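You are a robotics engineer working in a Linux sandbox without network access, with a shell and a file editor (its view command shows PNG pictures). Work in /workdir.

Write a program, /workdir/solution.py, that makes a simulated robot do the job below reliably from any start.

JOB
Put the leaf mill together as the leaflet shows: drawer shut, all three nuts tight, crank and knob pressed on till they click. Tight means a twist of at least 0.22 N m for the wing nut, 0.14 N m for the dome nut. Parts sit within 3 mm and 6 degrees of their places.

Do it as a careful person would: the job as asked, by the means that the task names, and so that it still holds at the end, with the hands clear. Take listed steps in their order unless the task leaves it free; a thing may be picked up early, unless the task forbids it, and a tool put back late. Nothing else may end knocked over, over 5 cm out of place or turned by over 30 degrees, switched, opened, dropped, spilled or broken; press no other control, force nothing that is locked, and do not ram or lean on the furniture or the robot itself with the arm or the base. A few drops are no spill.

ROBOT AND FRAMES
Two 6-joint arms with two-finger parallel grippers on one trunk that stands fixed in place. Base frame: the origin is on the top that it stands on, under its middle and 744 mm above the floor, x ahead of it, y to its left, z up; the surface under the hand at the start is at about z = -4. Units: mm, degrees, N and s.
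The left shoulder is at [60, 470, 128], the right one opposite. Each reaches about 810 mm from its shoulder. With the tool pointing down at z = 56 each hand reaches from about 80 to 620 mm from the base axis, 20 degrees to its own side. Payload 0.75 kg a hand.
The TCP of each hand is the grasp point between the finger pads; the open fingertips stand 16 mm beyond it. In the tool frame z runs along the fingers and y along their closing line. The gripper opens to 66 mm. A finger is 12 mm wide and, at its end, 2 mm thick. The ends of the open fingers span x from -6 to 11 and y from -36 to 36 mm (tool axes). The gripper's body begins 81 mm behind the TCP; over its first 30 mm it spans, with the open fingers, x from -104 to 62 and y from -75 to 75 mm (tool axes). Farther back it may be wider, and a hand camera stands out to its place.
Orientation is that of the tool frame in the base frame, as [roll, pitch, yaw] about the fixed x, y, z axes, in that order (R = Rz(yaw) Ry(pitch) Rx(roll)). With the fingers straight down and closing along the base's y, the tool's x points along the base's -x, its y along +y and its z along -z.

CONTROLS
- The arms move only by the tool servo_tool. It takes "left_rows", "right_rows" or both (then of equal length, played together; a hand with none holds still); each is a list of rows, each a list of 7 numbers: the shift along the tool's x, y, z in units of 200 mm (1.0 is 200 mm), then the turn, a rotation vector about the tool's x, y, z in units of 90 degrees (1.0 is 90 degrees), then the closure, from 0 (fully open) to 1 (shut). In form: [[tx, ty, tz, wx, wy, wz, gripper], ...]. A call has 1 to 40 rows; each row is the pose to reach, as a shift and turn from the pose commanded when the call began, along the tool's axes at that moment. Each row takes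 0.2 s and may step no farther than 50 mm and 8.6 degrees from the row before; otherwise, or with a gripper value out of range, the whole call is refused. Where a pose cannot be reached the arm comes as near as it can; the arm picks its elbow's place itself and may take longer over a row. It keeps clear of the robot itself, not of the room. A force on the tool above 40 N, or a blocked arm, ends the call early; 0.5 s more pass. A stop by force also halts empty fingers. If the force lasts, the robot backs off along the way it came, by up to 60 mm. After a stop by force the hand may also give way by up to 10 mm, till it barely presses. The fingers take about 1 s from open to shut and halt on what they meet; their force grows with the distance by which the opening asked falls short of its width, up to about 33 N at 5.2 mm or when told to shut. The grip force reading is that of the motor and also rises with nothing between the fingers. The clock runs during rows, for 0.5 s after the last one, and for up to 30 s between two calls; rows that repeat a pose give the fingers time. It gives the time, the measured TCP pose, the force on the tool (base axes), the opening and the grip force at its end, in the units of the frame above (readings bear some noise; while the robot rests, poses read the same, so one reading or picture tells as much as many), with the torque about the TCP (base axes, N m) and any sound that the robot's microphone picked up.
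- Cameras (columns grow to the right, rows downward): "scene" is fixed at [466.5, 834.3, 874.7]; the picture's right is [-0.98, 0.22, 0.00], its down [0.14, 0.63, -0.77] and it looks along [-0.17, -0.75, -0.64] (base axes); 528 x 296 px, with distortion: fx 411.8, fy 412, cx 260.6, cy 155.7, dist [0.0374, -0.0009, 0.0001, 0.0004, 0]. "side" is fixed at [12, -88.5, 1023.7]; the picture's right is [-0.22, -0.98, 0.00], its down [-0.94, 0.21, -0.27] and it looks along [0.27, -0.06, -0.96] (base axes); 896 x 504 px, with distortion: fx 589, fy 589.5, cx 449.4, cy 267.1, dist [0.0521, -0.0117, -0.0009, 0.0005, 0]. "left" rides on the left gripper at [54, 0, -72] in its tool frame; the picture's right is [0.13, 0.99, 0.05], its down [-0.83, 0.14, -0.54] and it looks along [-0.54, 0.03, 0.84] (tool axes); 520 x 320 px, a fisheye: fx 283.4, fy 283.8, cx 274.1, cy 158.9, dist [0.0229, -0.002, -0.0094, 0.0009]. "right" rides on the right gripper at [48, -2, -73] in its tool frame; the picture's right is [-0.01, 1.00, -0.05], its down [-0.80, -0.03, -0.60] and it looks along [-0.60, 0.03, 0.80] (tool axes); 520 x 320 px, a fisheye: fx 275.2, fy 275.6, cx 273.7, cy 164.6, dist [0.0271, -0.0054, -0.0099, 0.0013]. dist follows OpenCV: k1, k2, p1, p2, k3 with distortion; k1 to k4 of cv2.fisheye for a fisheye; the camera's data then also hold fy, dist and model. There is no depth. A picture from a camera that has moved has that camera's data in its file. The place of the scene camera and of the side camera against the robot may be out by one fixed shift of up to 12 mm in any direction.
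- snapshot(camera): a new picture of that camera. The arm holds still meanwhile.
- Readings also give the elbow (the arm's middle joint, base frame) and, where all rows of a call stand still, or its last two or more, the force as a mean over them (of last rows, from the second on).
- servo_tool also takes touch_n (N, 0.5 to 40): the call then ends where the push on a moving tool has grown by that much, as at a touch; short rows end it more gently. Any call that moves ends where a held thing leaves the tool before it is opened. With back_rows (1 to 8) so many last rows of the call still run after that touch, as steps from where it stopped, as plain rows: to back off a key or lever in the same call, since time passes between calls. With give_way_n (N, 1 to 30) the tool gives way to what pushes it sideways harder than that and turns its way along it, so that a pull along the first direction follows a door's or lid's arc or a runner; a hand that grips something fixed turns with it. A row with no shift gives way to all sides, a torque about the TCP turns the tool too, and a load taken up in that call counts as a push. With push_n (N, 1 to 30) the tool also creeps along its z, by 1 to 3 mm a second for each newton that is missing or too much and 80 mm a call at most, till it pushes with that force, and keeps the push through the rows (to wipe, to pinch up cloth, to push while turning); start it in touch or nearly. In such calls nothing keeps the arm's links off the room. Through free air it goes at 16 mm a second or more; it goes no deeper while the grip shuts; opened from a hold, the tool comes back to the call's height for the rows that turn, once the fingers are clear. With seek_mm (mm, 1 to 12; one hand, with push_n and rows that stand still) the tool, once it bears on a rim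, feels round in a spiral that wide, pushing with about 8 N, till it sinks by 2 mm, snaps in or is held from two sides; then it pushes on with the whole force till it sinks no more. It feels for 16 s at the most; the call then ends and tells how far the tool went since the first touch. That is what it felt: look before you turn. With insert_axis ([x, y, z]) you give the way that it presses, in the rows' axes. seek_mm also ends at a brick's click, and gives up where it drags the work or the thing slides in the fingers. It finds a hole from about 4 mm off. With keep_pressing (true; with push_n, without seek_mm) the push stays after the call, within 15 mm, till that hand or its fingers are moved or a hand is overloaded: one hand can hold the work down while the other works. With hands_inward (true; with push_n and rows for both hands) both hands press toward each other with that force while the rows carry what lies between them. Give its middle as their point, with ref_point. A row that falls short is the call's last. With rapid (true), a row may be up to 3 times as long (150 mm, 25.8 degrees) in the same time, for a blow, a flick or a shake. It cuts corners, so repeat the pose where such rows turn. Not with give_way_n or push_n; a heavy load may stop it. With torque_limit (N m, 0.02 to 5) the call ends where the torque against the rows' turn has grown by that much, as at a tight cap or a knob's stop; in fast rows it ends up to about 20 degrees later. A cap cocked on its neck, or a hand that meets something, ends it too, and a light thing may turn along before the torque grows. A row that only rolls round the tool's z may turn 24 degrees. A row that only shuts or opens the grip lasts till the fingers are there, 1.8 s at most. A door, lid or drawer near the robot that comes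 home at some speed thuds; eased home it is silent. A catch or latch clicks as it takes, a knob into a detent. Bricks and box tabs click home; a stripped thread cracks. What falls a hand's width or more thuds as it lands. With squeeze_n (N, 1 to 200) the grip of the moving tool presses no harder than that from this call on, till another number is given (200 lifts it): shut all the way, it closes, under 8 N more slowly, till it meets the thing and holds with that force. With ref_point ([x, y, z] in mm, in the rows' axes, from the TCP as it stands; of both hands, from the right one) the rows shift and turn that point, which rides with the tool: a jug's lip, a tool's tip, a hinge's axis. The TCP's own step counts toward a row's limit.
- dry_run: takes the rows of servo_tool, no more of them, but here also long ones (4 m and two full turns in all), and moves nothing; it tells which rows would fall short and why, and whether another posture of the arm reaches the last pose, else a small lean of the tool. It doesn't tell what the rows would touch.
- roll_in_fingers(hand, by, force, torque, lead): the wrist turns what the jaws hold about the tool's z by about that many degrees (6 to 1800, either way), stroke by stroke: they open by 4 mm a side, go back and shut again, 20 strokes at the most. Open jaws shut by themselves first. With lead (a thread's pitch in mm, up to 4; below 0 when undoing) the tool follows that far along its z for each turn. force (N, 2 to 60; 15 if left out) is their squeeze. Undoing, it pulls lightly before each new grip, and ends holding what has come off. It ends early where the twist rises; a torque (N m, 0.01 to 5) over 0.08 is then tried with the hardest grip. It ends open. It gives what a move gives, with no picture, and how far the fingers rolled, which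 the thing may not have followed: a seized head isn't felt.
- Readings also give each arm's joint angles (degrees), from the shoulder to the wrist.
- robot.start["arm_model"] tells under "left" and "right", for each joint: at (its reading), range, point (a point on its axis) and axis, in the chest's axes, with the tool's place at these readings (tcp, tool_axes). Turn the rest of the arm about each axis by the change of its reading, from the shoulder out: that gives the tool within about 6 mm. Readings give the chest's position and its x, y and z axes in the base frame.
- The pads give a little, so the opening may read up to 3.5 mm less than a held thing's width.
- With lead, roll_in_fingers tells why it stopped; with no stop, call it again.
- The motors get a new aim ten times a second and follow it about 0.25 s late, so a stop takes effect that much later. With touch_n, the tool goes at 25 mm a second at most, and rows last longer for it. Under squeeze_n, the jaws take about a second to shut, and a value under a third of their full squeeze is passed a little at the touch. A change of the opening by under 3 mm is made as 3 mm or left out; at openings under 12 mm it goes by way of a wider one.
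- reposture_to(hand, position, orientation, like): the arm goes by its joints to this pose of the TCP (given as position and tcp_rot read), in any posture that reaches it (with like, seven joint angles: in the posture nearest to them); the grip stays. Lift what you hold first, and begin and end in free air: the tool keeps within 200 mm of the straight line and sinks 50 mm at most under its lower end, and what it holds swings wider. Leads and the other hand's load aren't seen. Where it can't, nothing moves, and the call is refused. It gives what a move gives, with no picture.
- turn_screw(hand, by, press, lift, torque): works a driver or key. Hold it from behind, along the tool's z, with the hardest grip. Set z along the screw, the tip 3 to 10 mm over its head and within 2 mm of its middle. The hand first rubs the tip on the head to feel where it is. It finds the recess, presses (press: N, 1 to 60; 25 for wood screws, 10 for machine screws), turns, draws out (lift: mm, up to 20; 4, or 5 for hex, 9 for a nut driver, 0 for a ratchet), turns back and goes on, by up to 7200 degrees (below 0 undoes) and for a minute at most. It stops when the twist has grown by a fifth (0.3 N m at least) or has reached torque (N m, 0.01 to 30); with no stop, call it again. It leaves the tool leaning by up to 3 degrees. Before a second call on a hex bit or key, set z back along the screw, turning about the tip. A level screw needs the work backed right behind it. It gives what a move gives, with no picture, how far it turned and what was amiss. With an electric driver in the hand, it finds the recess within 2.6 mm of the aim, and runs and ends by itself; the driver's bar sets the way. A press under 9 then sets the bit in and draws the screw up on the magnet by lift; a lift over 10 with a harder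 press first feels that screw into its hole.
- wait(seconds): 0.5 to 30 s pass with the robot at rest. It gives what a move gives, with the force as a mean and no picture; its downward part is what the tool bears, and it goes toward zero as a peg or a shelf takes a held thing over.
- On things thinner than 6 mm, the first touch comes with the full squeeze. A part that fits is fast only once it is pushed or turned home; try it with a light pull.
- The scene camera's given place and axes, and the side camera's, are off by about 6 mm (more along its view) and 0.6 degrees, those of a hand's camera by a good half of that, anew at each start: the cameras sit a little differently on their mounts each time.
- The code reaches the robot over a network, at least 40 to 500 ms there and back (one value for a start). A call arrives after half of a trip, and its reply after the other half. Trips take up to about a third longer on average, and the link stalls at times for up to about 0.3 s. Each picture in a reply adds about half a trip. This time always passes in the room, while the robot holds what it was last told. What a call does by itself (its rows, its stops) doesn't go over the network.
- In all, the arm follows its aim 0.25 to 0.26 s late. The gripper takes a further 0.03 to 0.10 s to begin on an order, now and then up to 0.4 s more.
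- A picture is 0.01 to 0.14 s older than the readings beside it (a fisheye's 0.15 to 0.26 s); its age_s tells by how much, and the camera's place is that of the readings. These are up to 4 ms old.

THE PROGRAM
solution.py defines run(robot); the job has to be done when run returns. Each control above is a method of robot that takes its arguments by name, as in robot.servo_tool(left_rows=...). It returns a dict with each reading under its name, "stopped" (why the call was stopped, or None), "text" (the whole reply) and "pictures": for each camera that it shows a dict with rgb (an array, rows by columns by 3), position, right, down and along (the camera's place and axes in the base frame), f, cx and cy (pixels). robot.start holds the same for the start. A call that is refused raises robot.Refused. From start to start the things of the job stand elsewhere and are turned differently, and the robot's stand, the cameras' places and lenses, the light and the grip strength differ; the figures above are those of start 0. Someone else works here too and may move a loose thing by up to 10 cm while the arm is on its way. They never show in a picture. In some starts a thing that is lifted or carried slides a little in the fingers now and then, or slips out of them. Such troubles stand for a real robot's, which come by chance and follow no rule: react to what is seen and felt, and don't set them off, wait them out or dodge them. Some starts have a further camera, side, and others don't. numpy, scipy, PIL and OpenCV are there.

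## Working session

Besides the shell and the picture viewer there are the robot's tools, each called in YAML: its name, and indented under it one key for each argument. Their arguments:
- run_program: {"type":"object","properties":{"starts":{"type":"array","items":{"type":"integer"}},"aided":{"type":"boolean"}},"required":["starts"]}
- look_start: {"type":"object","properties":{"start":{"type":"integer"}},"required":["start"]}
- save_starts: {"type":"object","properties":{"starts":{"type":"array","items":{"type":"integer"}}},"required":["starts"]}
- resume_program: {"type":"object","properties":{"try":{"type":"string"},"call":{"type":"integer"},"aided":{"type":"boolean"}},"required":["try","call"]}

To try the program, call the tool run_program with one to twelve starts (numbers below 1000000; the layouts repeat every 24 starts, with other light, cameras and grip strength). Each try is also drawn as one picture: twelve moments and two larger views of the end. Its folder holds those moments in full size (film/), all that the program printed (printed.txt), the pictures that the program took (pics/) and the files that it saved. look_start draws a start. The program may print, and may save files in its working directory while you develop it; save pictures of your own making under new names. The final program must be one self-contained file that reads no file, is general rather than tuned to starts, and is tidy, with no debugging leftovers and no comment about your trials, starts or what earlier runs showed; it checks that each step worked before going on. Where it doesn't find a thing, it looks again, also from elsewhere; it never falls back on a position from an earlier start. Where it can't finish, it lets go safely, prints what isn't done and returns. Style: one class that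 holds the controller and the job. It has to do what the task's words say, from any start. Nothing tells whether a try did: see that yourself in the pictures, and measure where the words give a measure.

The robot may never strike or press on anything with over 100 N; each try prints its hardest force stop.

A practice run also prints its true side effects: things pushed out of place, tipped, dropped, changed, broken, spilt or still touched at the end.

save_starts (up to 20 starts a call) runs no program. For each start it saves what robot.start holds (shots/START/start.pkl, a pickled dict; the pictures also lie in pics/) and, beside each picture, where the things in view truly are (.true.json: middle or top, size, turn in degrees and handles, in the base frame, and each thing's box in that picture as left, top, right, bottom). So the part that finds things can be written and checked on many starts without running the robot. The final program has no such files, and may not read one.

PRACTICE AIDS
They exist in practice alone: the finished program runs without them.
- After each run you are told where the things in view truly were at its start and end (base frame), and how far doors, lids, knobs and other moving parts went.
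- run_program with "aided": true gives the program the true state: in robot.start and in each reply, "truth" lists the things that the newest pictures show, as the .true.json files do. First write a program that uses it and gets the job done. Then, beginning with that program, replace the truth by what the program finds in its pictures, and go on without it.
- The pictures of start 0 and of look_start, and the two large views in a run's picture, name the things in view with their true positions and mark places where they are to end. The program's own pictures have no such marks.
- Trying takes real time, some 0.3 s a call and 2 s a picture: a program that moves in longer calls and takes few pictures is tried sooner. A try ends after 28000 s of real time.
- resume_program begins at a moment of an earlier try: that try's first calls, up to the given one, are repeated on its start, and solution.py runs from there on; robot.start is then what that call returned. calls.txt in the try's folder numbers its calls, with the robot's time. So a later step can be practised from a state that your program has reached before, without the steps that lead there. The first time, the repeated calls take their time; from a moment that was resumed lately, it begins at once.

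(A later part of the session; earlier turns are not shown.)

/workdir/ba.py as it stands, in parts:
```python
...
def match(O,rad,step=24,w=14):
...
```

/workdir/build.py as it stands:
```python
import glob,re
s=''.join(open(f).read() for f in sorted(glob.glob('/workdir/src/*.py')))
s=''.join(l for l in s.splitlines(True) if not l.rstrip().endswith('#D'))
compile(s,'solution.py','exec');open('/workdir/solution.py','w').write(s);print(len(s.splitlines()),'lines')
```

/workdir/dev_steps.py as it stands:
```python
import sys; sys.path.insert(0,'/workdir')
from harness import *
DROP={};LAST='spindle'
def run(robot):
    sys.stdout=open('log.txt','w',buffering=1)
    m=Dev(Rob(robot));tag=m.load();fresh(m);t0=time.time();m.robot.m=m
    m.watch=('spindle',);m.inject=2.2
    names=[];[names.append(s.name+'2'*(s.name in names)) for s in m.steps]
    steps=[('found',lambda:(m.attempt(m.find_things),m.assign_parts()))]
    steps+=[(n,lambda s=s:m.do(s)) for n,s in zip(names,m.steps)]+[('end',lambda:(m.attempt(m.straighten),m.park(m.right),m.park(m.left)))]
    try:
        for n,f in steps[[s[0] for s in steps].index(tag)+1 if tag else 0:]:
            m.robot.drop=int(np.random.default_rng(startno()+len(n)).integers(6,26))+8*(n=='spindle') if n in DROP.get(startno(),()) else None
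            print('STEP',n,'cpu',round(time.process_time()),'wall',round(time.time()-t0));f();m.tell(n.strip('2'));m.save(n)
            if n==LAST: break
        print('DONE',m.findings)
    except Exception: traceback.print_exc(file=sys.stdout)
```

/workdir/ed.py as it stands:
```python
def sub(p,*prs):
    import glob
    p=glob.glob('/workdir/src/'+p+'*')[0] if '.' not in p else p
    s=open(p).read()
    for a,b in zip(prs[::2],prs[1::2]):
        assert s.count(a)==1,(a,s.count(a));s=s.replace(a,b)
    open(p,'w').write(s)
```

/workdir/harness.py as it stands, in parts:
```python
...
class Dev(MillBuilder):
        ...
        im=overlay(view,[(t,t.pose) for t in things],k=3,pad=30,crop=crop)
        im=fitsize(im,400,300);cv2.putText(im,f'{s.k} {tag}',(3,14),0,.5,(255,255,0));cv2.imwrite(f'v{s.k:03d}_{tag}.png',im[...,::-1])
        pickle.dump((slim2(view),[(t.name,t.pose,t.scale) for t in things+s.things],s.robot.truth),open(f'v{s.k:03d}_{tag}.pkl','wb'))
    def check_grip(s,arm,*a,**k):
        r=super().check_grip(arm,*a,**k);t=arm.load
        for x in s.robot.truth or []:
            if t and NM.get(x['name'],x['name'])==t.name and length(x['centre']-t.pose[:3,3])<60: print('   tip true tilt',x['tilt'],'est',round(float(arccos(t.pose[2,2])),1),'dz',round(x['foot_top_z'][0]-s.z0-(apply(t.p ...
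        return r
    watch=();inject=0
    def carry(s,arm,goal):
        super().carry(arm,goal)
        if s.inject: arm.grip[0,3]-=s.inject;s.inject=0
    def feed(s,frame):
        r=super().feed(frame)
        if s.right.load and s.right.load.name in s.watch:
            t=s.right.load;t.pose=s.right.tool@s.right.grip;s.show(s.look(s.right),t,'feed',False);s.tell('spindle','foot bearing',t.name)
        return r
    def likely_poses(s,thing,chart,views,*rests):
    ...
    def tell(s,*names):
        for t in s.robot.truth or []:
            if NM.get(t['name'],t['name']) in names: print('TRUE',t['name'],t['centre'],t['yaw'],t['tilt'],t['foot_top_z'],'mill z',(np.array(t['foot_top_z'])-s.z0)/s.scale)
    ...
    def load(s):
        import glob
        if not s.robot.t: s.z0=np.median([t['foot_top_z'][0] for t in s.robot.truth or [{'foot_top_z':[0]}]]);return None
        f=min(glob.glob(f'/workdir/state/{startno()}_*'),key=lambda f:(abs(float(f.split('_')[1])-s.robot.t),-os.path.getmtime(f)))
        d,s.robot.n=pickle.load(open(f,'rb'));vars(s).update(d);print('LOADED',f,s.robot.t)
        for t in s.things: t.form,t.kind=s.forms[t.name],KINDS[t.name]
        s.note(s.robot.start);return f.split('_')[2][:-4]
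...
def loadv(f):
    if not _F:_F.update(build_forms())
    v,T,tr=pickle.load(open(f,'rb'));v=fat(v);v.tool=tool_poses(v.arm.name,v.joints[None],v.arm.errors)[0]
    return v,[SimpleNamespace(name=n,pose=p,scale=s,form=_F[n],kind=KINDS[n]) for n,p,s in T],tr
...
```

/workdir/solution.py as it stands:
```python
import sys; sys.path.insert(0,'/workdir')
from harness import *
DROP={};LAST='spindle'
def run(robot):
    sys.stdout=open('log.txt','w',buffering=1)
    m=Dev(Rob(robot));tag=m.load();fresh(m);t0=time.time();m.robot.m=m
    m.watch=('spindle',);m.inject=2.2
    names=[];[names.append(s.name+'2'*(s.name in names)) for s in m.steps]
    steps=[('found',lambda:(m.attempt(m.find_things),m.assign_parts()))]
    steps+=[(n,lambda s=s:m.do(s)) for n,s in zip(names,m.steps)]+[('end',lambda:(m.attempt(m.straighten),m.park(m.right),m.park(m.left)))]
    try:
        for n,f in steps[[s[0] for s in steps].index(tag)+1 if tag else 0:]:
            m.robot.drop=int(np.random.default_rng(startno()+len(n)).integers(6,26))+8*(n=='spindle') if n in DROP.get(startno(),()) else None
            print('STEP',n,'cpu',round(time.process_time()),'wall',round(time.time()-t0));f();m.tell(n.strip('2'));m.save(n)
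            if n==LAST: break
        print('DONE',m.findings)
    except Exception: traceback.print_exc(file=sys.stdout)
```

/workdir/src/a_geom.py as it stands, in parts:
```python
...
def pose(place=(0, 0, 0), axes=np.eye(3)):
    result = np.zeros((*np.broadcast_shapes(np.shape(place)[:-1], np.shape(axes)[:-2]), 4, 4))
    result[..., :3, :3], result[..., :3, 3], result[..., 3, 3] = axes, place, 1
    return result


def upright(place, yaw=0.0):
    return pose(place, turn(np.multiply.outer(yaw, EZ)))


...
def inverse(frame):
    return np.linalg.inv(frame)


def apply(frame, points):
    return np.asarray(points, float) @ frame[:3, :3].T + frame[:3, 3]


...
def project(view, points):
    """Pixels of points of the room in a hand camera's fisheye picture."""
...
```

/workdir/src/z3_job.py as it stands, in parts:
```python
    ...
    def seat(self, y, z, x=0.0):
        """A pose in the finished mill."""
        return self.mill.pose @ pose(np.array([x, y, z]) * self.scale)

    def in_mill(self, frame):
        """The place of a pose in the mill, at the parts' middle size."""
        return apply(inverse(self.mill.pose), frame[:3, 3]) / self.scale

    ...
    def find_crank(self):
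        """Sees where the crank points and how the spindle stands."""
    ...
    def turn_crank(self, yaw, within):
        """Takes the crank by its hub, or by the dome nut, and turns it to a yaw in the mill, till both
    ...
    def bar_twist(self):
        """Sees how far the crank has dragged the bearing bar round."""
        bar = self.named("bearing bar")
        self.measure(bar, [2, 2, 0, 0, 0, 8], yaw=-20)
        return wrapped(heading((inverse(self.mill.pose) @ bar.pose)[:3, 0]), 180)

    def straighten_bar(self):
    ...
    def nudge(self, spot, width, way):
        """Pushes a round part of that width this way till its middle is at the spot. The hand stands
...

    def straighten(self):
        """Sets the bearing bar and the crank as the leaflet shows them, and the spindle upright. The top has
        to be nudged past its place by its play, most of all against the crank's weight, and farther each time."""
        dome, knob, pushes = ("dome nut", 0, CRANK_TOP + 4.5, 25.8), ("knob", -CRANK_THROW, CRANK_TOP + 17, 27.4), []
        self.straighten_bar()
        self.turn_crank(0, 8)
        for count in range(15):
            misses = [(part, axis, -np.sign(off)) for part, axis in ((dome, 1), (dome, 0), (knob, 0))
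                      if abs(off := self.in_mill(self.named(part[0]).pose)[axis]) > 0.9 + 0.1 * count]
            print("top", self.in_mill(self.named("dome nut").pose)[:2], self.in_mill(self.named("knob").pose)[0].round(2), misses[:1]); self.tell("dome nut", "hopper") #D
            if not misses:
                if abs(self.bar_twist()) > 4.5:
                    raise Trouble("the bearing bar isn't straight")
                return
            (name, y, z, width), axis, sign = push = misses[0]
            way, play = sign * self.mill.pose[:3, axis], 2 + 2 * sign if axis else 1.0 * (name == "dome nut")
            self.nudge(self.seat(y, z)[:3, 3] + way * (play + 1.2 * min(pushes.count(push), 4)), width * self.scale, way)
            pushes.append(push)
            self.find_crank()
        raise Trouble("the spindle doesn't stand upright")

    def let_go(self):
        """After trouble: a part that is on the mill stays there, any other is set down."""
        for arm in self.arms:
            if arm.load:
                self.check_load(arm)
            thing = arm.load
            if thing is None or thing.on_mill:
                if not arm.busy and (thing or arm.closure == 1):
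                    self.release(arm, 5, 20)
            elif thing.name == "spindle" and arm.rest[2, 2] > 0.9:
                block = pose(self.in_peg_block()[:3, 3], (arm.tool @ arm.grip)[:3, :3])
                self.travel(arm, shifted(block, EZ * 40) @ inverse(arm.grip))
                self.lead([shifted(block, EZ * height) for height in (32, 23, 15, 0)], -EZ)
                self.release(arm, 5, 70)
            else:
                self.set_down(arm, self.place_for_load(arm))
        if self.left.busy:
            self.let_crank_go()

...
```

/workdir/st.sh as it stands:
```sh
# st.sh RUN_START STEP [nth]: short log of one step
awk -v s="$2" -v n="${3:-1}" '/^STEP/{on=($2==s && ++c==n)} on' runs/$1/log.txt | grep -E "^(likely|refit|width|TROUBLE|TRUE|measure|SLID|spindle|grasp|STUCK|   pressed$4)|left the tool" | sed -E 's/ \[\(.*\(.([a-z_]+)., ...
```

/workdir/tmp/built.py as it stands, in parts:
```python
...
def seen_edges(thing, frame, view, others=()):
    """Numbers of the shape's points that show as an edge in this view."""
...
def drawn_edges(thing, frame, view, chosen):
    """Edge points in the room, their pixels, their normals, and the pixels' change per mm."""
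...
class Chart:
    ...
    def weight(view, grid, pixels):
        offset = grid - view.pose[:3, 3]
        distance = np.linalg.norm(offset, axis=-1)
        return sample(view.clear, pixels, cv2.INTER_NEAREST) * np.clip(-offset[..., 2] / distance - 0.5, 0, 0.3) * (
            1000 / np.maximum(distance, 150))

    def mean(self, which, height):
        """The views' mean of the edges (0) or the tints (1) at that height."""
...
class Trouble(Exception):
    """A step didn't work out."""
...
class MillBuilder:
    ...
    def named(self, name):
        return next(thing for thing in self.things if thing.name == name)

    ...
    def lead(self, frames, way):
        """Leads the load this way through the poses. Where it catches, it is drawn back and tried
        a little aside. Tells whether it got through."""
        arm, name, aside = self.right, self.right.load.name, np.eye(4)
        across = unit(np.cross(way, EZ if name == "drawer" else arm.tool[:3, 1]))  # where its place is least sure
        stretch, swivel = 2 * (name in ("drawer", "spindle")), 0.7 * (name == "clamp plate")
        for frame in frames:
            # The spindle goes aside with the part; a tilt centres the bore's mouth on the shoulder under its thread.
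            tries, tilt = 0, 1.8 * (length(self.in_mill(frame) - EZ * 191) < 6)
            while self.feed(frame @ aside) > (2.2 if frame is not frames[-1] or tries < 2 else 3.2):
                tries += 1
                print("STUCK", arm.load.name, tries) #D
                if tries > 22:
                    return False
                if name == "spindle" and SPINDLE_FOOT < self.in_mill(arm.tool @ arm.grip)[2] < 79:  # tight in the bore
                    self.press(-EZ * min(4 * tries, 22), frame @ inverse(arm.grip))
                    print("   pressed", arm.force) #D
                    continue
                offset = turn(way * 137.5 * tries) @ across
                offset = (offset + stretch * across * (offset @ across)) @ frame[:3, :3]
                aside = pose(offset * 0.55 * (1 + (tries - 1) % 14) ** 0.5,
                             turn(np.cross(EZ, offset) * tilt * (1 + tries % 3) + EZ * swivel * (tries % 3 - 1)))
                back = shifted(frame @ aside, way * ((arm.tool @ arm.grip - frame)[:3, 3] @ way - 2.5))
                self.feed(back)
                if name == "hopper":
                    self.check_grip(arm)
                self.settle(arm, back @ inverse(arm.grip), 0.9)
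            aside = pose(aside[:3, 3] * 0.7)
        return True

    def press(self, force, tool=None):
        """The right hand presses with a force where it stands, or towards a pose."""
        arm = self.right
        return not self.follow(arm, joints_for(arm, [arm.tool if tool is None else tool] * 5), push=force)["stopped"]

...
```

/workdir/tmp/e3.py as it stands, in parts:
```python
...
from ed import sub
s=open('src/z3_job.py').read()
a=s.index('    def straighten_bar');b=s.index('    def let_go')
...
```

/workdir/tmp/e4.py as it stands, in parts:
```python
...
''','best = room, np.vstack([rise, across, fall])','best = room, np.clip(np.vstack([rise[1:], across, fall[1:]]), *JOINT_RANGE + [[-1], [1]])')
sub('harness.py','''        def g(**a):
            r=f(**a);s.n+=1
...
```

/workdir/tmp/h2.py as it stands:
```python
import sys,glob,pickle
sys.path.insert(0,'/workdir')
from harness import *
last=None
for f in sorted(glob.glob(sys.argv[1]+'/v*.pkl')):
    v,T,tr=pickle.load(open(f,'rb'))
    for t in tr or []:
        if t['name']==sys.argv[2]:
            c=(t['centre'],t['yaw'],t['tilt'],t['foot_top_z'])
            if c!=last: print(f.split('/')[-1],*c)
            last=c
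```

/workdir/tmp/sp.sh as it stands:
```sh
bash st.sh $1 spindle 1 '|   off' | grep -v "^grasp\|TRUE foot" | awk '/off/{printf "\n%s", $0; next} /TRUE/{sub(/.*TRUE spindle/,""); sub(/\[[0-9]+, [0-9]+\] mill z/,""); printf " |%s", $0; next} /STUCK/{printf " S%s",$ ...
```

```bash
cd /workdir && python - <<'E'
import re
p='src/z3_job.py';s=open(p).read()
a=s.index('    def straighten(self):');b=s.index('    def let_go(self):')
s=s[:a]+'''    def straighten(self):
        """Sets the bearing bar and the crank as the leaflet shows them, and the spindle upright. The top has
        to be nudged past its place by its play, most of all against the crank's weight. Each nudge tells more of it."""
        dome, knob, plays = (0, CRANK_TOP + 4.5, 25.8), (-CRANK_THROW, CRANK_TOP + 17, 27.4), {}
        self.straighten_bar()
        self.turn_crank(0, 8)
        for count in range(15):
            x, y, knob_x = np.abs(self.top_misses())
            print("top", self.top_misses(), plays); self.tell("dome nut", "hopper") #D
            if np.hypot(max(x, knob_x), y) < 1.7 + 0.07 * count:
                if abs(self.bar_twist()) > 4.5:
                    raise Trouble("the bearing bar isn't straight")
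                return
            worst = int(np.argmax([x, y - 1, 0.7 * min(knob_x, 1.5 + 0.1 * count)]))
            *place, width = (dome, dome, knob)[worst]
            sign = -np.sign(self.top_misses()[worst])
            way, play = sign * self.mill.pose[:3, worst % 2], plays.get((worst, sign), (0.8, 2.5 + 2 * sign, 0)[worst])
            self.nudge(self.seat(*place)[:3, 3] + way * play, width * self.scale, way)
            self.find_crank()
            plays[worst, sign] = np.clip(play + np.clip(-0.8 * sign * self.top_misses()[worst], -1.4, 1.4), -1.5, 9)
        raise Trouble("the spindle doesn't stand upright")

    def top_misses(self):
        """How far the dome nut lies off the mill's axis, in x and y, and the knob off its middle plane."""
        return np.append(self.in_mill(self.named("dome nut").pose)[:2], self.in_mill(self.named("knob").pose)[0])

'''+s[b:]
open(p,'w').write(s)
E
sed -i "s/;m.inject=2.2/;m.inject={94:2.2,97:-2.5}.get(startno(),0)/; s/LAST='spindle'/LAST='cone burr'/" dev_steps.py; cp dev_steps.py solution.py; python -c "import harness"
```

```text
(no output)
```

run_program:
  starts: [92,94]
  aided: true

```text
start 92: the program ran to its end; ended at 773 s after 322 calls; force stops 0; side effects: the hand isn't clear of mill shaft; picture: runs/054_start92/film.png
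truly, at the start (base frame, mm): powder drawer middle [209.0, 73.0, 22.0], turned -107.0 degrees; foot bearing middle [134.0, -184.0, 10.0], turned -114.0 degrees; spindle middle [529.0, -402.0, 80.0], turned -109.0 degrees; cone burr middle [206.0, -188.0, 11.0], turned -93.0 degrees; ring burr middle [138.0, -322.0, 12.0], turned -90.0 degrees; spacer middle [308.0, 95.0, 12.0], turned -79.0 degrees; spacer middle [129.0, 193.0, 12.0], turned -55.0 degrees; clamp plate middle [432.0, -30.0, 14.0], turned -80.0 degrees; copper hopper middle [402.0, 135.0, 28.0], turned -108.0 degrees; bearing bar middle [356.0, -283.0, 6.0], turned -63.0 degrees; flanged bush middle [212.0, -102.0, 5.0], turned -42.0 degrees; nylon collar middle [268.0, -285.0, 4.0], turned -71.0 degrees; wing nut middle [304.0, 226.0, 9.0], turned -91.0 degrees; wing nut middle [287.0, 154.0, 9.0], turned -108.0 degrees; crank middle [461.0, -268.0, 14.0], turned -109.0 degrees; dome nut middle [222.0, -341.0, 8.0], turned -77.0 degrees
truly, at the end (base frame, mm): powder drawer middle [300.0, -94.0, 34.0], turned -92.0 degrees; foot bearing middle [321.0, -95.0, 74.0], turned -142.0 degrees; spindle middle [321.0, -95.0, 143.0], turned -61.0 degrees; cone burr middle [321.0, -95.0, 100.0], turned -65.0 degrees; ring burr middle [138.0, -322.0, 12.0], turned -90.0 degrees; spacer middle [308.0, 95.0, 12.0], turned -79.0 degrees; spacer middle [129.0, 193.0, 12.0], turned -55.0 degrees; clamp plate middle [432.0, -30.0, 14.0], turned -80.0 degrees; copper hopper middle [402.0, 135.0, 28.0], turned -108.0 degrees; bearing bar middle [356.0, -283.0, 6.0], turned -63.0 degrees; flanged bush middle [190.0, -260.0, 5.0], turned -74.0 degrees; nylon collar middle [268.0, -285.0, 4.0], turned -71.0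 degrees; wing nut middle [304.0, 226.0, 9.0], turned -91.0 degrees; wing nut middle [287.0, 154.0, 9.0], turned -108.0 degrees; crank middle [461.0, -268.0, 14.0], turned -109.0 degrees; dome nut middle [222.0, -341.0, 8.0], turned -77.0 degrees

start 94: the program ran to its end; ended at 884 s after 414 calls; force stops 0; side effects: the hand isn't clear of mill shaft; picture: runs/054_start94/film.png
truly, at the start (base frame, mm): powder drawer middle [163.0, -4.0, 18.0], turned -85.0 degrees; foot bearing middle [355.0, -438.0, 8.0], turned -112.0 degrees; spindle middle [518.0, -326.0, 71.0], turned 149.0 degrees; cone burr middle [256.0, -318.0, 9.0], turned -113.0 degrees; ring burr middle [171.0, -350.0, 10.0], turned -45.0 degrees; spacer middle [192.0, 225.0, 10.0], turned -58.0 degrees; spacer middle [119.0, 209.0, 10.0], turned -46.0 degrees; clamp plate middle [417.0, -123.0, 13.0], turned 82.0 degrees; copper hopper middle [419.0, 48.0, 24.0], turned -86.0 degrees; bearing bar middle [376.0, -286.0, 4.0], turned -114.0 degrees; flanged bush middle [244.0, -191.0, 4.0], turned -96.0 degrees; nylon collar middle [178.0, -212.0, 2.0], turned -79.0 degrees; wing nut middle [288.0, 110.0, 7.0], turned -88.0 degrees; wing nut middle [443.0, 159.0, 7.0], turned -107.0 degrees; crank middle [442.0, -308.0, 12.0], turned -73.0 degrees; dome nut middle [283.0, -381.0, 6.0], turned -135.0 degrees
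truly, at the end (base frame, mm): powder drawer middle [301.0, -78.0, 30.0], turned -91.0 degrees; foot bearing middle [320.0, -79.0, 65.0], turned -66.0 degrees; spindle middle [320.0, -79.0, 128.0], turned 176.0 degrees; cone burr middle [320.0, -79.0, 89.0], turned -69.0 degrees; ring burr middle [171.0, -350.0, 10.0], turned -45.0 degrees; spacer middle [192.0, 225.0, 10.0], turned -58.0 degrees; spacer middle [119.0, 209.0, 10.0], turned -46.0 degrees; clamp plate middle [417.0, -123.0, 13.0], turned 82.0 degrees; copper hopper middle [419.0, 48.0, 24.0], turned -86.0 degrees; bearing bar middle [376.0, -286.0, 4.0], turned -114.0 degrees; flanged bush middle [244.0, -191.0, 4.0], turned -96.0 degrees; nylon collar middle [178.0, -212.0, 2.0], turned -79.0 degrees; wing nut middle [288.0, 110.0, 7.0], turned -88.0 degrees; wing nut middle [443.0, 159.0, 7.0], turned -107.0 degrees; crank middle [442.0, -308.0, 12.0], turned -73.0 degrees; dome nut middle [283.0, -381.0, 6.0], turned -135.0 degrees
```

```bash
cd /workdir; for s in 92 94; do bash tmp/sp.sh 054_start$s | head -32; done
```

```text
spindle 0.35 tip [-4.6 -3.71] moved [-4.6 -3.71] | [529, -402, 80] -109 2  [ 4.64 149.27]
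refit peg block 0.62 [-0.01 -0.09 0 ]
width spindle 7.4 7.6
 off [ 0.5 -0 1.8] z 79.7 | [321, -95, 161] -62 0  [ 79.73 224.36]
 off [ 0.4 -0.4 -1.7] z 71.5 | [321, -95, 152] -62 0  [ 71.39 216.02]
 off [ 0.2 -0.5 -0.3] z 67.7 | [321, -95, 148] -62 0  [ 67.68 212.31]
 off [ 0.2 -0.5 0.7] z 63.0 | [321, -95, 143] -62 0  [ 63.04 207.68]
 pressed 5 [0.8 0.5 0.6]
spindle 0.44 tip [-0.01 -0.73] moved [ 0.74 -0 ] | [321, -96, 143] -61 0  [ 63.04 207.68]

spindle 0.43 tip [-2.33 4.63] moved [-2.33 4.63] | [518, -326, 71] 149 2  [ 3.1 148.62]
refit peg block 0.58 [-0.02 -0.07 0 ]
width spindle 6.5 6.8
 off [-0.1 -0.5 -2.2] z 75.7 | [319, -79, 140] 176 0  [ 75.34 219.83]
 off [ 0.1 -0.9 -1.6] z 71.3 | [320, -79, 136] 175 0  [ 70.18 215.7 ]
 off [-0.2 -0.1 -0.8] z 67.2 | [319, -79, 132] 176 0  [ 67.08 211.57]
 off [0.4 0.5 0.5] z 62.9 | [320, -79, 128] 176 0  [ 61.92 207.45]
 pressed 5 [0.3 0.5 0.6]
spindle 0.44 tip [-0.35 0.43] moved [-0.16 0.62] | [319, -79, 128] 176 0  [ 61.92 207.45]
```

```bash
cd /workdir && python - <<'E'
from ed import sub
sub('z3','''self.press(-EZ * min(4 * tries, 22), frame @ inverse(arm.grip))''','''self.press(-EZ * min(4 * tries, 22), frame @ upright((0, 0, 0), 8 * (tries % 3 - 1)) @ inverse(arm.grip))''')
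sub('harness.py','''    watch=();inject=0
''','''    watch=();inject=0;old=False
    def stance(s,arm,t,*a): return super().stance(arm,SimpleNamespace(**dict(vars(t),name='x')) if s.old else t,*a)
''')
E
sed -i "s/m.inject={94:2.2,97:-2.5}.get(startno(),0)/m.inject={93:3.2}.get(startno(),0);m.old=startno()==92/; s/LAST='cone burr'/LAST='spindle'/" dev_steps.py; cp dev_steps.py solution.py; python -c "import harness"
```

```text
(no output)
```

run_program:
  starts: [92,93]
  aided: true

```text
start 92: the program ran to its end; ended at 687 s after 277 calls; force stops 0; side effects: none; picture: runs/055_start92/film.png
truly, at the start (base frame, mm): powder drawer middle [209.0, 73.0, 22.0], turned -107.0 degrees; foot bearing middle [134.0, -184.0, 10.0], turned -114.0 degrees; spindle middle [529.0, -402.0, 80.0], turned -109.0 degrees; cone burr middle [206.0, -188.0, 11.0], turned -93.0 degrees; ring burr middle [138.0, -322.0, 12.0], turned -90.0 degrees; spacer middle [308.0, 95.0, 12.0], turned -79.0 degrees; spacer middle [129.0, 193.0, 12.0], turned -55.0 degrees; clamp plate middle [432.0, -30.0, 14.0], turned -80.0 degrees; copper hopper middle [402.0, 135.0, 28.0], turned -108.0 degrees; bearing bar middle [356.0, -283.0, 6.0], turned -63.0 degrees; flanged bush middle [212.0, -102.0, 5.0], turned -42.0 degrees; nylon collar middle [268.0, -285.0, 4.0], turned -71.0 degrees; wing nut middle [304.0, 226.0, 9.0], turned -91.0 degrees; wing nut middle [287.0, 154.0, 9.0], turned -108.0 degrees; crank middle [461.0, -268.0, 14.0], turned -109.0 degrees; dome nut middle [222.0, -341.0, 8.0], turned -77.0 degrees
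truly, at the end (base frame, mm): powder drawer middle [300.0, -93.0, 34.0], turned -92.0 degrees; foot bearing middle [321.0, -95.0, 74.0], turned -143.0 degrees; spindle middle [320.0, -95.0, 143.0], turned -45.0 degrees; cone burr middle [206.0, -188.0, 11.0], turned -93.0 degrees; ring burr middle [138.0, -322.0, 12.0], turned -90.0 degrees; spacer middle [308.0, 95.0, 12.0], turned -79.0 degrees; spacer middle [129.0, 193.0, 12.0], turned -55.0 degrees; clamp plate middle [432.0, -30.0, 14.0], turned -80.0 degrees; copper hopper middle [402.0, 135.0, 28.0], turned -108.0 degrees; bearing bar middle [356.0, -283.0, 6.0], turned -63.0 degrees; flanged bush middle [210.0, -260.0, 5.0], turned -74.0 degrees; nylon collar middle [268.0, -285.0, 4.0], turned -71.0 degrees; wing nut middle [304.0, 226.0, 9.0], turned -91.0 degrees; wing nut middle [287.0, 154.0, 9.0], turned -108.0 degrees; crank middle [461.0, -268.0, 14.0], turned -109.0 degrees; dome nut middle [222.0, -341.0, 8.0], turned -77.0 degrees

start 93: the program ran to its end; ended at 1957 s after 803 calls; force stops 1, the hardest at 42 N; side effects: none; picture: runs/055_start93/film.png
truly, at the start (base frame, mm): powder drawer middle [204.0, -16.0, 21.0], turned -86.0 degrees; foot bearing middle [143.0, -219.0, 11.0], turned -109.0 degrees; spindle middle [314.0, -520.0, 72.0], turned 171.0 degrees; cone burr middle [184.0, -344.0, 12.0], turned -99.0 degrees; ring burr middle [72.0, -330.0, 13.0], turned -137.0 degrees; spacer middle [261.0, 129.0, 13.0], turned -103.0 degrees; spacer middle [342.0, 208.0, 13.0], turned -138.0 degrees; clamp plate middle [442.0, -125.0, 16.0], turned -91.0 degrees; copper hopper middle [473.0, 73.0, 26.0], turned -95.0 degrees; bearing bar middle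 [337.0, -329.0, 7.0], turned -93.0 degrees; flanged bush middle [397.0, -167.0, 7.0], turned -74.0 degrees; nylon collar middle [175.0, -266.0, 5.0], turned -77.0 degrees; wing nut middle [205.0, 85.0, 9.0], turned -57.0 degrees; wing nut middle [339.0, 150.0, 9.0], turned -81.0 degrees; crank middle [445.0, -280.0, 14.0], turned -67.0 degrees; dome nut middle [275.0, -398.0, 9.0], turned -106.0 degrees
truly, at the end (base frame, mm): powder drawer middle [293.0, -138.0, 32.0], turned -95.0 degrees; foot bearing middle [313.0, -137.0, 69.0], turned -166.0 degrees; spindle middle [314.0, -520.0, 72.0], turned 171.0 degrees; cone burr middle [184.0, -344.0, 12.0], turned -99.0 degrees; ring burr middle [72.0, -330.0, 13.0], turned -137.0 degrees; spacer middle [261.0, 129.0, 13.0], turned -103.0 degrees; spacer middle [342.0, 208.0, 13.0], turned -138.0 degrees; clamp plate middle [442.0, -125.0, 16.0], turned -91.0 degrees; copper hopper middle [473.0, 73.0, 26.0], turned -95.0 degrees; bearing bar middle [337.0, -329.0, 7.0], turned -93.0 degrees; flanged bush middle [397.0, -167.0, 7.0], turned -74.0 degrees; nylon collar middle [175.0, -266.0, 5.0], turned -77.0 degrees; wing nut middle [205.0, 85.0, 9.0], turned -57.0 degrees; wing nut middle [339.0, 150.0, 9.0], turned -81.0 degrees; crank middle [445.0, -280.0, 14.0], turned -67.0 degrees; dome nut middle [275.0, -398.0, 9.0], turned -106.0 degrees
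```

```bash
cd /workdir; for s in 92 93; do bash tmp/sp.sh $(ls runs | grep start$s | tail -1) | head -36; done
```

```text
spindle 0.36 tip [-4.75 -1.99] moved [-4.75 -1.99] | [529, -402, 80] -109 2  [ 4.64 149.41]
refit peg block 0.49 [-0.07 0.52 0 ]
width spindle 7.1 7.5
 off [-0.2 -0 1.5] z 79.4 | [321, -95, 161] -46 0  [ 79.81 224.58]
 off [0.2 0.1 0.8] z 73.8 | [321, -95, 154] -46 0  [ 73.31 218.08]
 off [-0.1 0.6 0.3] z 68.3 | [321, -95, 149] -46 0  [ 67.74 213.44]
 off [0.2 0.7 2.9] z 65.1 | [321, -95, 145] -46 0  [ 64.96 209.73] S1
 pressed [-1.4 -1.6 8.4]
 off [-0.5 -0.5 0.8] z 63.2 | [320, -96, 143] -46 0  [ 63.1 207.87]
 pressed 5 [0 0.4 0.8]
spindle 0.4 tip [-0.46 -0.14] moved [-0.64 0.3 ] | [320, -95, 143] -45 0  [ 63.1 207.87]
```

```bash
cd /workdir; python build.py; bash st.sh 055_start93 foot 1 '|   off|grip' | grep -v ^grasp | head -90 | cut -c1-100; grep -E "^(cal|base)" runs/055_start93/log.txt runs/050_start93/log.txt
```

```text
2206 lines
refit foot bearing 0.82 [-0.22 -0.06 0 ]
width foot bearing 15 15.9
grip foot bearing 0.47 0.48 -0 -0.2 [-0.13 -0.49 -0.01] [ 0.06 -0.31 -0 ]
SLID
grip foot bearing 0.46 0.44 3.4 5.1 [ 0.37 -0.31 5.07] [ 0.03 0.04 -0 ]
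 off [0.7 0.4 0.4] z 63.3
 pressed 5 [1.8 1.7 1.6]
 pressed 10 [1.8 1.5 1.7]
 pressed 8 18 [-0.8 0.7 5.3]
 pressed 15 29.9 [-1 0.3 5.2]
 pressed 21 27.7 [-1 0.2 5.2]
 pressed 26 30.5 [-1 0.2 5.2]
measure foot bearing 0.24 0.29 [ 1.08 3.05 61.73] 45 tilt 1.0
TRUE foot bearing [313, -137, 70] -139 21 [55, 84] mill z [58.15 88.82]
TROUBLE the foot bearing isn't where it was [('mount', 1808), ('is_seated', 1753)]
measure foot bearing 0.27 0.33 [ 2.46 4.38 63.16] 45 tilt 3.4
TRUE foot bearing [313, -137, 70] -139 21 [55, 84] mill z [58.15 88.82]
width foot bearing 15.2 15.9
 off [0.8 5 1 ] z 64.0
STUCK foot bearing 1
 off [-0.7 1.5 0.1] z 66.8
 off [-0.2 2.5 3.5] z 66.6
STUCK foot bearing 2
 off [ 0.8 -1.2 -1.2] z 68.0
 off [0.2 0.8 4 ] z 67.1
STUCK foot bearing 3
 off [-0.4 -1.4 -1.6] z 68.0
 off [-1 1.5 4.1] z 67.2
STUCK foot bearing 4
 off [ 0.5 -1 -0.3] z 69.5
 off [-0.2 1.5 3.8] z 66.9
STUCK foot bearing 5
 off [-0.4 -0.5 -1.4] z 68.0
 off [0.1 0.8 3.4] z 66.5
STUCK foot bearing 6
 off [-1 0.4 -1.6] z 67.4
 off [-1 1.9 4.1] z 67.2
STUCK foot bearing 7
 off [0.4 0 0.5] z 70.4
 off [0.7 0.6 3.9] z 67.0
STUCK foot bearing 8
 off [ 0.3 -0.5 -0.7] z 68.9
 off [-0.6 1.7 2.9] z 65.9
 pressed 5 [1.3 5.5 3.9]
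 pressed 10 [1.2 5.5 3.9]
 pressed 5 [0.6 3.8 6.2]
 pressed 10 [0.6 3.9 6.1]
 pressed 5 [0.8 3.9 6 ]
 pressed 10 [0.9 4 6 ]
 pressed 5 [0.6 3.1 5.7]
 pressed 10 [0.6 3.3 5.7]
 pressed 5 [0.2 2.6 6.3]
 pressed 10 [0.3 2.6 6.3]
 pressed 5 [0.5 3.4 5.9]
 pressed 10 [0.7 3.7 5.7]
 pressed 5 [0.4 2.8 6 ]
 pressed 10 [0.4 2.8 6 ]
 pressed 5 [0.3 3 5.9]
 pressed 10 [0.3 3.1 5.9]
 pressed 5 [0.7 3.8 5.4]
 pressed 10 [0.7 3.8 5.4]
 pressed 5 [0.1 2.1 6.1]
 pressed 10 [0.2 2.1 6.1]
 pressed 8 9.8 [1.4 0.2 0.2]
 pressed 15 18.6 [ 1.1 -0.4 -0.3]
 pressed 21 20.6 [ 1 -0.6 -0.3]
 pressed 26 25.7 [ 0.9 -0.8 -0.5]
 pressed 30 30.1 [ 0.9 -0.9 -0.6]
 pressed 33 34.3 [ 0.9 -0.9 -0.7]
measure foot bearing 0.2 0.24 [-2.39 -0.64 71.47] 74.9 tilt 1.1
TRUE foot bearing [313, -137, 69] -166 76 [57, 82] mill z [60.27 86.7 ]
TROUBLE the foot bearing isn't where it was [('mount', 1808), ('is_seated', 1753)]
measure foot bearing 0.2 0.2 [-3.09 -1.01 72.4 ] 74.9 tilt 1.7
TRUE foot bearing [313, -137, 69] -166 76 [57, 82] mill z [60.27 86.7 ]
measure foot bearing 0.16 0.23 [-1.94 -0.79 57.71] 74.9 tilt 1.2
TRUE foot bearing [313, -137, 69] -166 76 [57, 82] mill z [60.27 86.7 ]
likely foot bearing [352 -31]84 [ 483 -148]180
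likely foot bearing [ 412 -101]43 [353 -30]90
refit foot bearing 0.05 [ 0.04 -0.03 0 ]
likely foot bearing [ 482 -145]0 [480 -80]180
refit foot bearing 0.18 [ 0.55 -1.67 -0 ]
likely foot bearing [ 321 -127]102 [432 322]90
likely foot bearing [ 249 -134]165 [ 320 -127]99
refit foot bearing 0.31 [-0.34 0.52 0 ]
likely foot bearing [423 400]0 [454 325]90
refit foot bearing 0.17 [ 0.33 -0.36 0 ]
likely foot bearing [480 -67]152 [ 435 -125]152
refit foot bearing 0.14 [ 0.61 -0.22 -0 ]
     10 grasp foot bearing right -inf []
      4 grasp foot bearing right -inf []
runs/055_start93/log.txt:cal -1.5549028390786606 0.3414558473849654
runs/055_start93/log.txt:cal -0.28129752436414135 0.38991320012495134
runs/055_start93/log.txt:base 0.4897001420228412 [ 315.04 -139.55   -0.43] -4.571271624556297 0.9457513313216666 0.9454730672773168
runs/050_start93/log.txt:cal 0.5624107584247905 0.32901769683658866
runs/050_start93/log.txt:cal 0.5819404318216252 0.37362252850719757
runs/050_start93/log.txt:base 0.4774612689089064 [ 315.32 -139.85    0.53] -4.664411988026931 0.9452528795400134 0.9454739938847201
```

```bash
cd /workdir; awk '/^STEP/{on=($2=="foot")} on' runs/055_start93/log.txt | grep -v "^grasp\|miss" | sed -n 8,36p | cut -c1-150; python tmp/h2.py runs/055_start93 'foot bearing' | head; echo; grep -A2 "^SLID" runs/0[345]*/log.txt | grep -v "SLID\|^--\|#" | sed 's/runs.//; s/.log.txt-/ /; s/_start/ /; s/  */ /g' | cut -c1-100
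```

```text
  #202 490s r 8  [148.7, -223.1, 45.4] [-179.9, -1.9, -104.9] F [-0.6, -0.5, -3.0] Tz -0.02 o 15.0 32.7 
grip foot bearing 0.47 0.48 -0.0 -0.2 [-0.13 -0.49 -0.01] [ 0.06 -0.31 -0.  ]
   tip true tilt 0 est 0.1 dz -0.3
  #204 494s r 13  [210.1, -194.4, 65.6] [-179.4, -1.7, -139.4] F [-1.8, -2.4, 0.4] Tz -0.01 o 15.0 32.8 
  #205 498s r 17  [317.9, -143.7, 101.5] [-179.4, -1.7, -139.3] F [-0.1, 0.4, 1.2] Tz -0.02 o 15.0 33.6 
SLID
grip foot bearing 0.46 0.44 3.4 5.1 [ 0.37 -0.31  5.07] [ 0.03  0.04 -0.  ]
   tip true tilt 1 est 0.3 dz 5.2
  #207 500s r 5  [313.1, -143.7, 96.9] [-179.9, -1.8, -139.4] F [2.1, 3.1, -0.4] Tz -0.01 o 15.0 32.7 
  #208 501s r 3  [314.4, -144.6, 97.1] [-179.5, -1.7, -139.3] F [1.9, 3.4, -0.4] Tz -0.03 o 15.0 32.7 
  #209 503s r 6 {'touch_n': 14} [314.5, -144.4, 91.3] [-179.5, -1.4, -139.3] F [0.6, -0.7, 0.6] Tz 0.04 o 15.0 33.0 
   off [0.7 0.4 0.4] z 63.3
  #210 505s r 7  [315.6, -143.5, 88.6] [-180.0, -1.0, -139.4] F [1.4, 0.8, 13.0] Tz 0.01 o 15.0 33.2 
   pressed 5 [1.8 1.7 1.6]
  #211 507s r 7  [315.5, -143.6, 88.6] [-179.7, -0.9, -139.4] F [1.9, 1.4, 15.4] Tz 0.0 o 15.0 32.6 
   pressed 10 [1.8 1.5 1.7]
  #212 509s r 7  [315.4, -143.4, 88.6] [-179.7, -0.9, -139.3] F [0.7, 1.9, 3.6] Tz -0.01 o 15.0 33.0 
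  #213 511s r 2  [315.4, -143.5, 88.6] [-179.7, -0.9, -139.3] F [-0.6, 0.7, 0.1] Tz 0.01 o 24.0 0.0 
  #214 512s r 3  [315.5, -143.4, 91.6] [-179.7, -1.0, -139.3] F [0.0, 0.3, -1.5] Tz 0.03 o 24.0 0.1 
  #215 514s r 6  [318.3, -141.4, 99.9] [-179.7, -1.4, -139.3] F [-2.0, -1.8, -0.8] Tz 0.01 o 24.0 0.1 
  #216 515s r 2  [318.5, -141.4, 100.3] [-179.8, -1.6, -139.3] F [-1.9, -1.2, 0.1] Tz 0.02 o 10.0 0.1 
  #217 516s r 3  [318.3, -142.0, 97.2] [-179.6, -1.7, -139.3] F [0.1, 0.9, 1.2] Tz 0.03 o 10.0 0.0 
  #218 518s r 7  [317.7, -141.1, 96.3] [-179.9, -1.3, -139.2] F [-3.5, -1.8, 14.6] Tz 0.0 o 9.8 0.0 
  #219 520s r 7  [317.4, -141.1, 96.2] [-179.9, -1.0, -139.1] F [-3.8, -3.6, 18.0] Tz 0.01 o 10.0 0.1 
   pressed 8 18.0 [-0.8  0.7  5.3]
  #220 522s r 7  [317.2, -141.5, 96.1] [-179.8, -1.0, -139.3] F [-2.1, -3.2, 29.9] Tz -0.02 o 10.1 0.5 
   pressed 15 29.9 [-1.   0.3  5.2]
  #221 524s r 7  [317.2, -141.6, 96.1] [-179.9, -1.0, -139.0] F [-3.6, -2.3, 27.7] Tz 0.0 o 10.1 0.3 
   pressed 21 27.7 [-1.   0.2  5.2]
v001_pre.pkl [143.0, -219.0, 11.0] -109.0 0 [0.0, 22.0]
v008_held.pkl [144.0, -219.0, 30.0] -108.0 0 [19.0, 41.0]
v009_held.pkl [313.0, -141.0, 86.0] -142.0 1 [75.0, 97.0]
v010_seat.pkl [313.0, -137.0, 70.0] -139.0 21 [55.0, 84.0]
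v014_seat.pkl [313.0, -137.0, 69.0] -166.0 76 [57.0, 82.0]

046 63 grip foot bearing 0.44 0.45 1.1 2.1 [ 0.03 -0.05 2.11] [ 0.09 -0.29 0. ]
046 63 tip true tilt 1 est 0.2 dz -0.1
055 93 grip foot bearing 0.46 0.44 3.4 5.1 [ 0.37 -0.31 5.07] [ 0.03 0.04 -0. ]
055 93 tip true tilt 1 est 0.3 dz 5.2
```

```bash
cd /workdir && cat > tmp/gs.py <<'E'
import re,glob,collections,numpy as np
S=collections.defaultdict(list);n=0
for f in sorted(glob.glob('runs/0[345]*/log.txt')):
    L=open(f).read().split('\n');k=0;any_=False
    for i,l in enumerate(L):
        if l.startswith('width'): k=0
        m=re.match(r'grip ([a-z ]+) ([-\d.]+) ([-\d.]+) ([-\d.]+) ([-\d.]+) \[(.*?)\] \[(.*?)\]',l)
        if not m: continue
        k+=1;any_=True;sh,su=float(m[4]),float(m[5]);S[m[1],min(k,2)].append(sh)
        t=re.search(r'tilt (\d+) est ([\d.]+) dz ([-\d.]+)',L[i+1]);dz=float(t[3]) if t else 0
        if (abs(sh)>1.25 or L[i-1]=='SLID' or abs(dz)>2.2) and k<4: print(f[5:8],f[14:-8],m[1],k,'q',m[2],m[3],'shift',sh,'sunk',su,'SLID'*(L[i-1]=='SLID'),t and t.groups())
    n+=any_
print(n,'runs');print(*[f'{a[:6]}{k}:{len(v)} {np.mean(v):.1f}±{np.std(v):.1f}' for (a,k),v in S.items()],sep=' | ')
E
python tmp/gs.py | tr -d "'" | cut -c1-900
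```

```text
044 50 spacer 1 q 0.66 0.67 shift -0.0 sunk -0.2  (0, 0.3, -19.4)
044 50 spacer 1 q 0.5 0.47 shift 0.3 sunk -0.7  (90, 90.0, -4.0)
044 50 wing nut 1 q 0.25 0.26 shift -0.8 sunk 1.1  (90, 90.0, -4.7)
044 52 ring burr 1 q 0.44 0.45 shift 0.1 sunk -0.6  (90, 89.7, -7.8)
044 52 spacer 1 q 0.48 0.47 shift 0.8 sunk -0.2  (90, 89.9, -3.0)
044 54 hopper 1 q 0.56 0.58 shift -1.2 sunk -0.1  (7, 7.3, -5.7)
044 54 nylon collar 1 q 0.4 0.4 shift 0.5 sunk 0.6  (0, 0.1, -19.0)
044 54 crank 1 q 0.41 0.46 shift 0.0 sunk 1.9  (0, 0.5, -19.0)
044 54 dome nut 1 q 0.56 0.56 shift 0.1 sunk -0.0  (0, 0.2, -20.2)
045 59 spacer 1 q 0.6 0.61 shift -0.2 sunk -0.3  (0, 0.3, -18.3)
045 59 bearing bar 2 q 0.68 0.68 shift 1.3 sunk 0.4  (0, 0.9, -1.4)
045 59 nylon collar 1 q 0.39 0.39 shift 0.3 sunk 0.0  (90, 90.1, -4.2)
045 61 drawer 2 q 0.47 0.45 shift 0.3 sunk 0.1  (2, 1.2, -3.1)
045 61 spacer 1 q 0.46 0.45 shift 0.3 sunk 0.0  (90, 90.0, -4.0)
045 61 spacer 1 q 0.56 0.6 shift 0.1 sunk -0.5  (0, 0.2, -19.7)
045 61 clamp plate 1 q 0.63 0.76 shift -0.2 sunk 0.5  (0, 0.4, -17.2)
045 61 wing nut 1 q 0.38 0.39 shift -0.3 sunk -1.0  (0, 0.1, -18.8)
046 63 drawer 2 q 0.39 0.42 shift 0.6 sunk 0.5  (3, 1.4, -4.6)
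046 63 foot bearing 2 q 0.44 0.45 shift 1.1 sunk 2.1 SLID (1, 0.2, -0.1)
046 64 hopper 1 q 0.56 0.56 shift 0.4 sunk 0.1  (2, 2.7, -2.5)
046 64 crank 2 q 0.44 0.59 shift -0.0 sunk 4.1  (3, 0.3, -6.4)
046 80 drawer 2 q 0.32 0.4 shift 1.4 sunk -1.3  (0, 2.2, 0.8)
046 80 crank 2 q 0.35 0.49 shift 0.0 sunk 4.6  (4, 0.1, -4.1)
046 81 hopper 1 q 0.59 0.59 shift -0.4 sunk -0.0  (3, 2.6, -2.7)
046 82 hopper 2 q 0.52 0.53 shift -0.4 sunk 0.4  (3, 3.3, -3.9)
046 82 dome nut 1 q 0.39 0.38 shift 0.4 sunk 0.2  (91, 90.0, -4.6)
046 85 hopper 1 q 0.49 0.48 shift -0.3 sunk -0.0  (3, 3.2, -2.7)
046 85 hopper 1 q 0.51 0.51 shift 0.2 sunk 0.3  (39, 38.9, -28.5)
050 90 hopper 1 q 0.6 0.59 shift 0.2 sunk -0.0  (3, 2.8, -2.4)
050 91 hopper 1 q 0.26 0.28 shift -0.5 sunk -5.6  (11, 6.2, -5.6)
050 91 hopper 2 q 0.54 0.53 shift -0.3 sunk 0.0  (5, 5.2, -4.4)
050 93 drawer 2 q 0.45 0.46 shift -0.1 sunk -0.5  (1, 0.3, -2.8)
050 94 drawer 2 q 0.54 0.55 shift 0.1 sunk -0.1  (1, 0.1, -4.5)
050 95 hopper 1 q 0.54 0.55 shift -0.5 sunk -0.0  (4, 4.8, -3.8)
050 95 hopper 1 q 0.29 0.43 shift 0.9 sunk 0.6  (56, 61.1, -35.1)
050 95 hopper 2 q 0.32 0.28 shift -1.9 sunk -1.2  (10, 6.9, -9.5)
050 95 hopper 3 q 0.53 0.55 shift 0.1 sunk 0.4  (5, 5.0, -5.4)
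054 94 drawer 2 q 0.55 0.55 shift 0.1 sunk -0.2  (1, 0.1, -4.2)
054 94 foot bearing 2 q 0.52 0.46 shift 2.5 sunk 4.0  (1, 0.2, -1.3)
055 93 drawer 2 q 0.44 0.44 shift -0.1 sunk -0.1  (2, 0.4, -3.7)
055 93 foot bearing 2 q 0.46 0.44 shift 3.4 sunk 5.1 SLID (1, 0.3, 5.2)
35 runs
spindl1:38 0.0±0.0 | spindl2:63 0.0±0.0 | clamp 1:31 0.1±0.2 | hopper1:31 0.0±0.4 | drawer1:35 0.1±0.5 | foot b1:38 0.0±0.3 | cone b1:32 -0.0±0.2 | ring b1:26 -0.3±0.3 | spacer1:64 0.0±0.2 | wing n1:63 -0.0±0.3 | bearin1:21 -0.1±0.4 | flange1:22 -0.0±0.3 | nylon 1:20 0.1±0.3 | crank1:57 -0.0±0.2 | dome n1:18 0.2±0.3 | knob1:17 0.1±0.2 | drawer2:26 0.2±0.4 | foot b2:26 0.5±0.8 | cone b2:22 0.0±0.0 | ring b2:15 0.0±0.1 | spacer2:30 0.0±0.1 | clamp 2:14 0.1±0.2 | wing n2:28 -0.0±0.4 | hopper2:16 -0.1±0.6 | bearin2:12 0.3±0.5 | flange2:11 0.0±0.1 | nylon 2:11 0.0±0.2 | crank2:10 0.1±0.1 | dome n2:11 0.1±0.1 | knob2:8 -0.1±0.1
```

```bash
cd /workdir && cat > tmp/fb.py <<'E'
import sys;sys.path.insert(0,'/workdir')
from harness import *
import glob
cols=[]
for d in ('055_start93','054_start94','046_start63','050_start92'):
    fs=[f for f in sorted(glob.glob(f'runs/{d}/v0[0-3]*_held.pkl')) if pickle.load(open(f,'rb'))[1][0][0]=='foot bearing'][:2];ims=[]
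    for f in fs:
        v,T,tr=loadv(f);t=T[0]
        if not ims: x,y=project(v,apply(t.pose,np.array([[0,0,14.]])))[0].astype(int)
        r=60;k=3;im=cv2.resize(v.rgb[y-r:y+r,x-r:x+r],None,fx=k,fy=k,interpolation=cv2.INTER_CUBIC)
        for p in drawn_edges(t,t.pose,v,seen_edges(t,t.pose,v))[1]: cv2.circle(im,tuple(int(q) for q in (p-[x-r,y-r]+.5)*k),1,(0,255,255),-1)
        ims.append(im)
    cols.append(np.vstack(ims))
cv2.imwrite('tmp/a.png',np.hstack(cols)[...,::-1])
E
python tmp/fb.py
```

```text
(no output)
```

View /workdir/tmp/a.png

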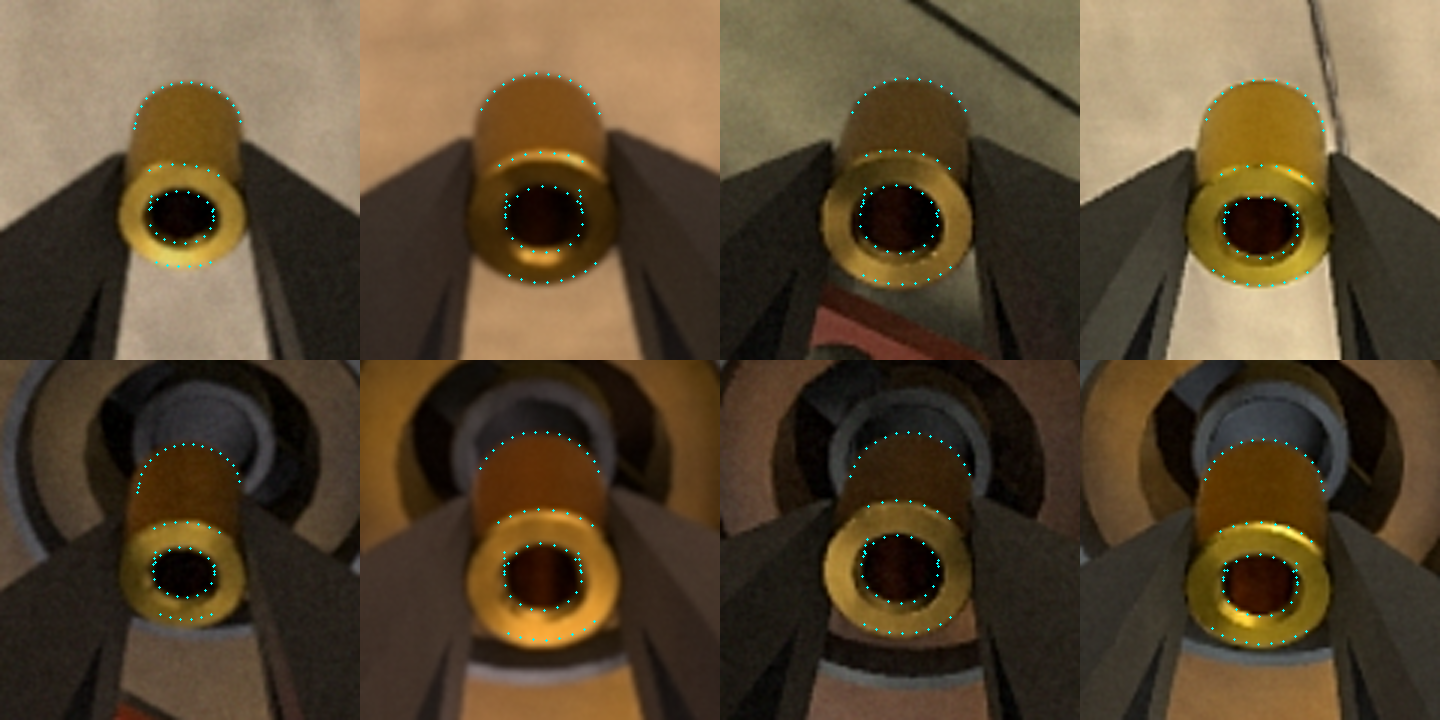

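```bash
cd /workdir && sed -i "s/m.watch=.*/m.watch=()/; s/LAST='spindle'/LAST=''/" dev_steps.py && python build.py && cp solution.py tmp/solution_056.py && python -m pyflakes solution.py 2>&1 | head; python -c "import solution"; awk 'length>135' solution.py | head -3; timeout 400 python t_plan.py 0 1 2 3 2>&1 | tail -6 | cut -c1-220
```

```text
2206 lines
python3.13: No module named pyflakes
            others = [other for other in self.steps if not (other is step or other.thing.on_mill or other.moved) and gap_to(other) < 90]
0 26s >collR >spac >platR^238[466.-91.][230.20.] >nut
1 30s >bearR >spac >platR^112[391.-20.][390.-440.] >nut^111[415.109.][190.60.] >nutR >hopp >bush >collR
2 30s >draw^146[418.76.][191.-59.] >spac^79[330.249.][210.-20.] >spac^79[295.210.][210.-20.] >platR^230[433.-87.][170.-121.] >nut^88[372.181.][190.-20.] >nutR >coll
3 24s >bearR >spac >nut^88[410.247.][210.20.] >hopp >coll
```

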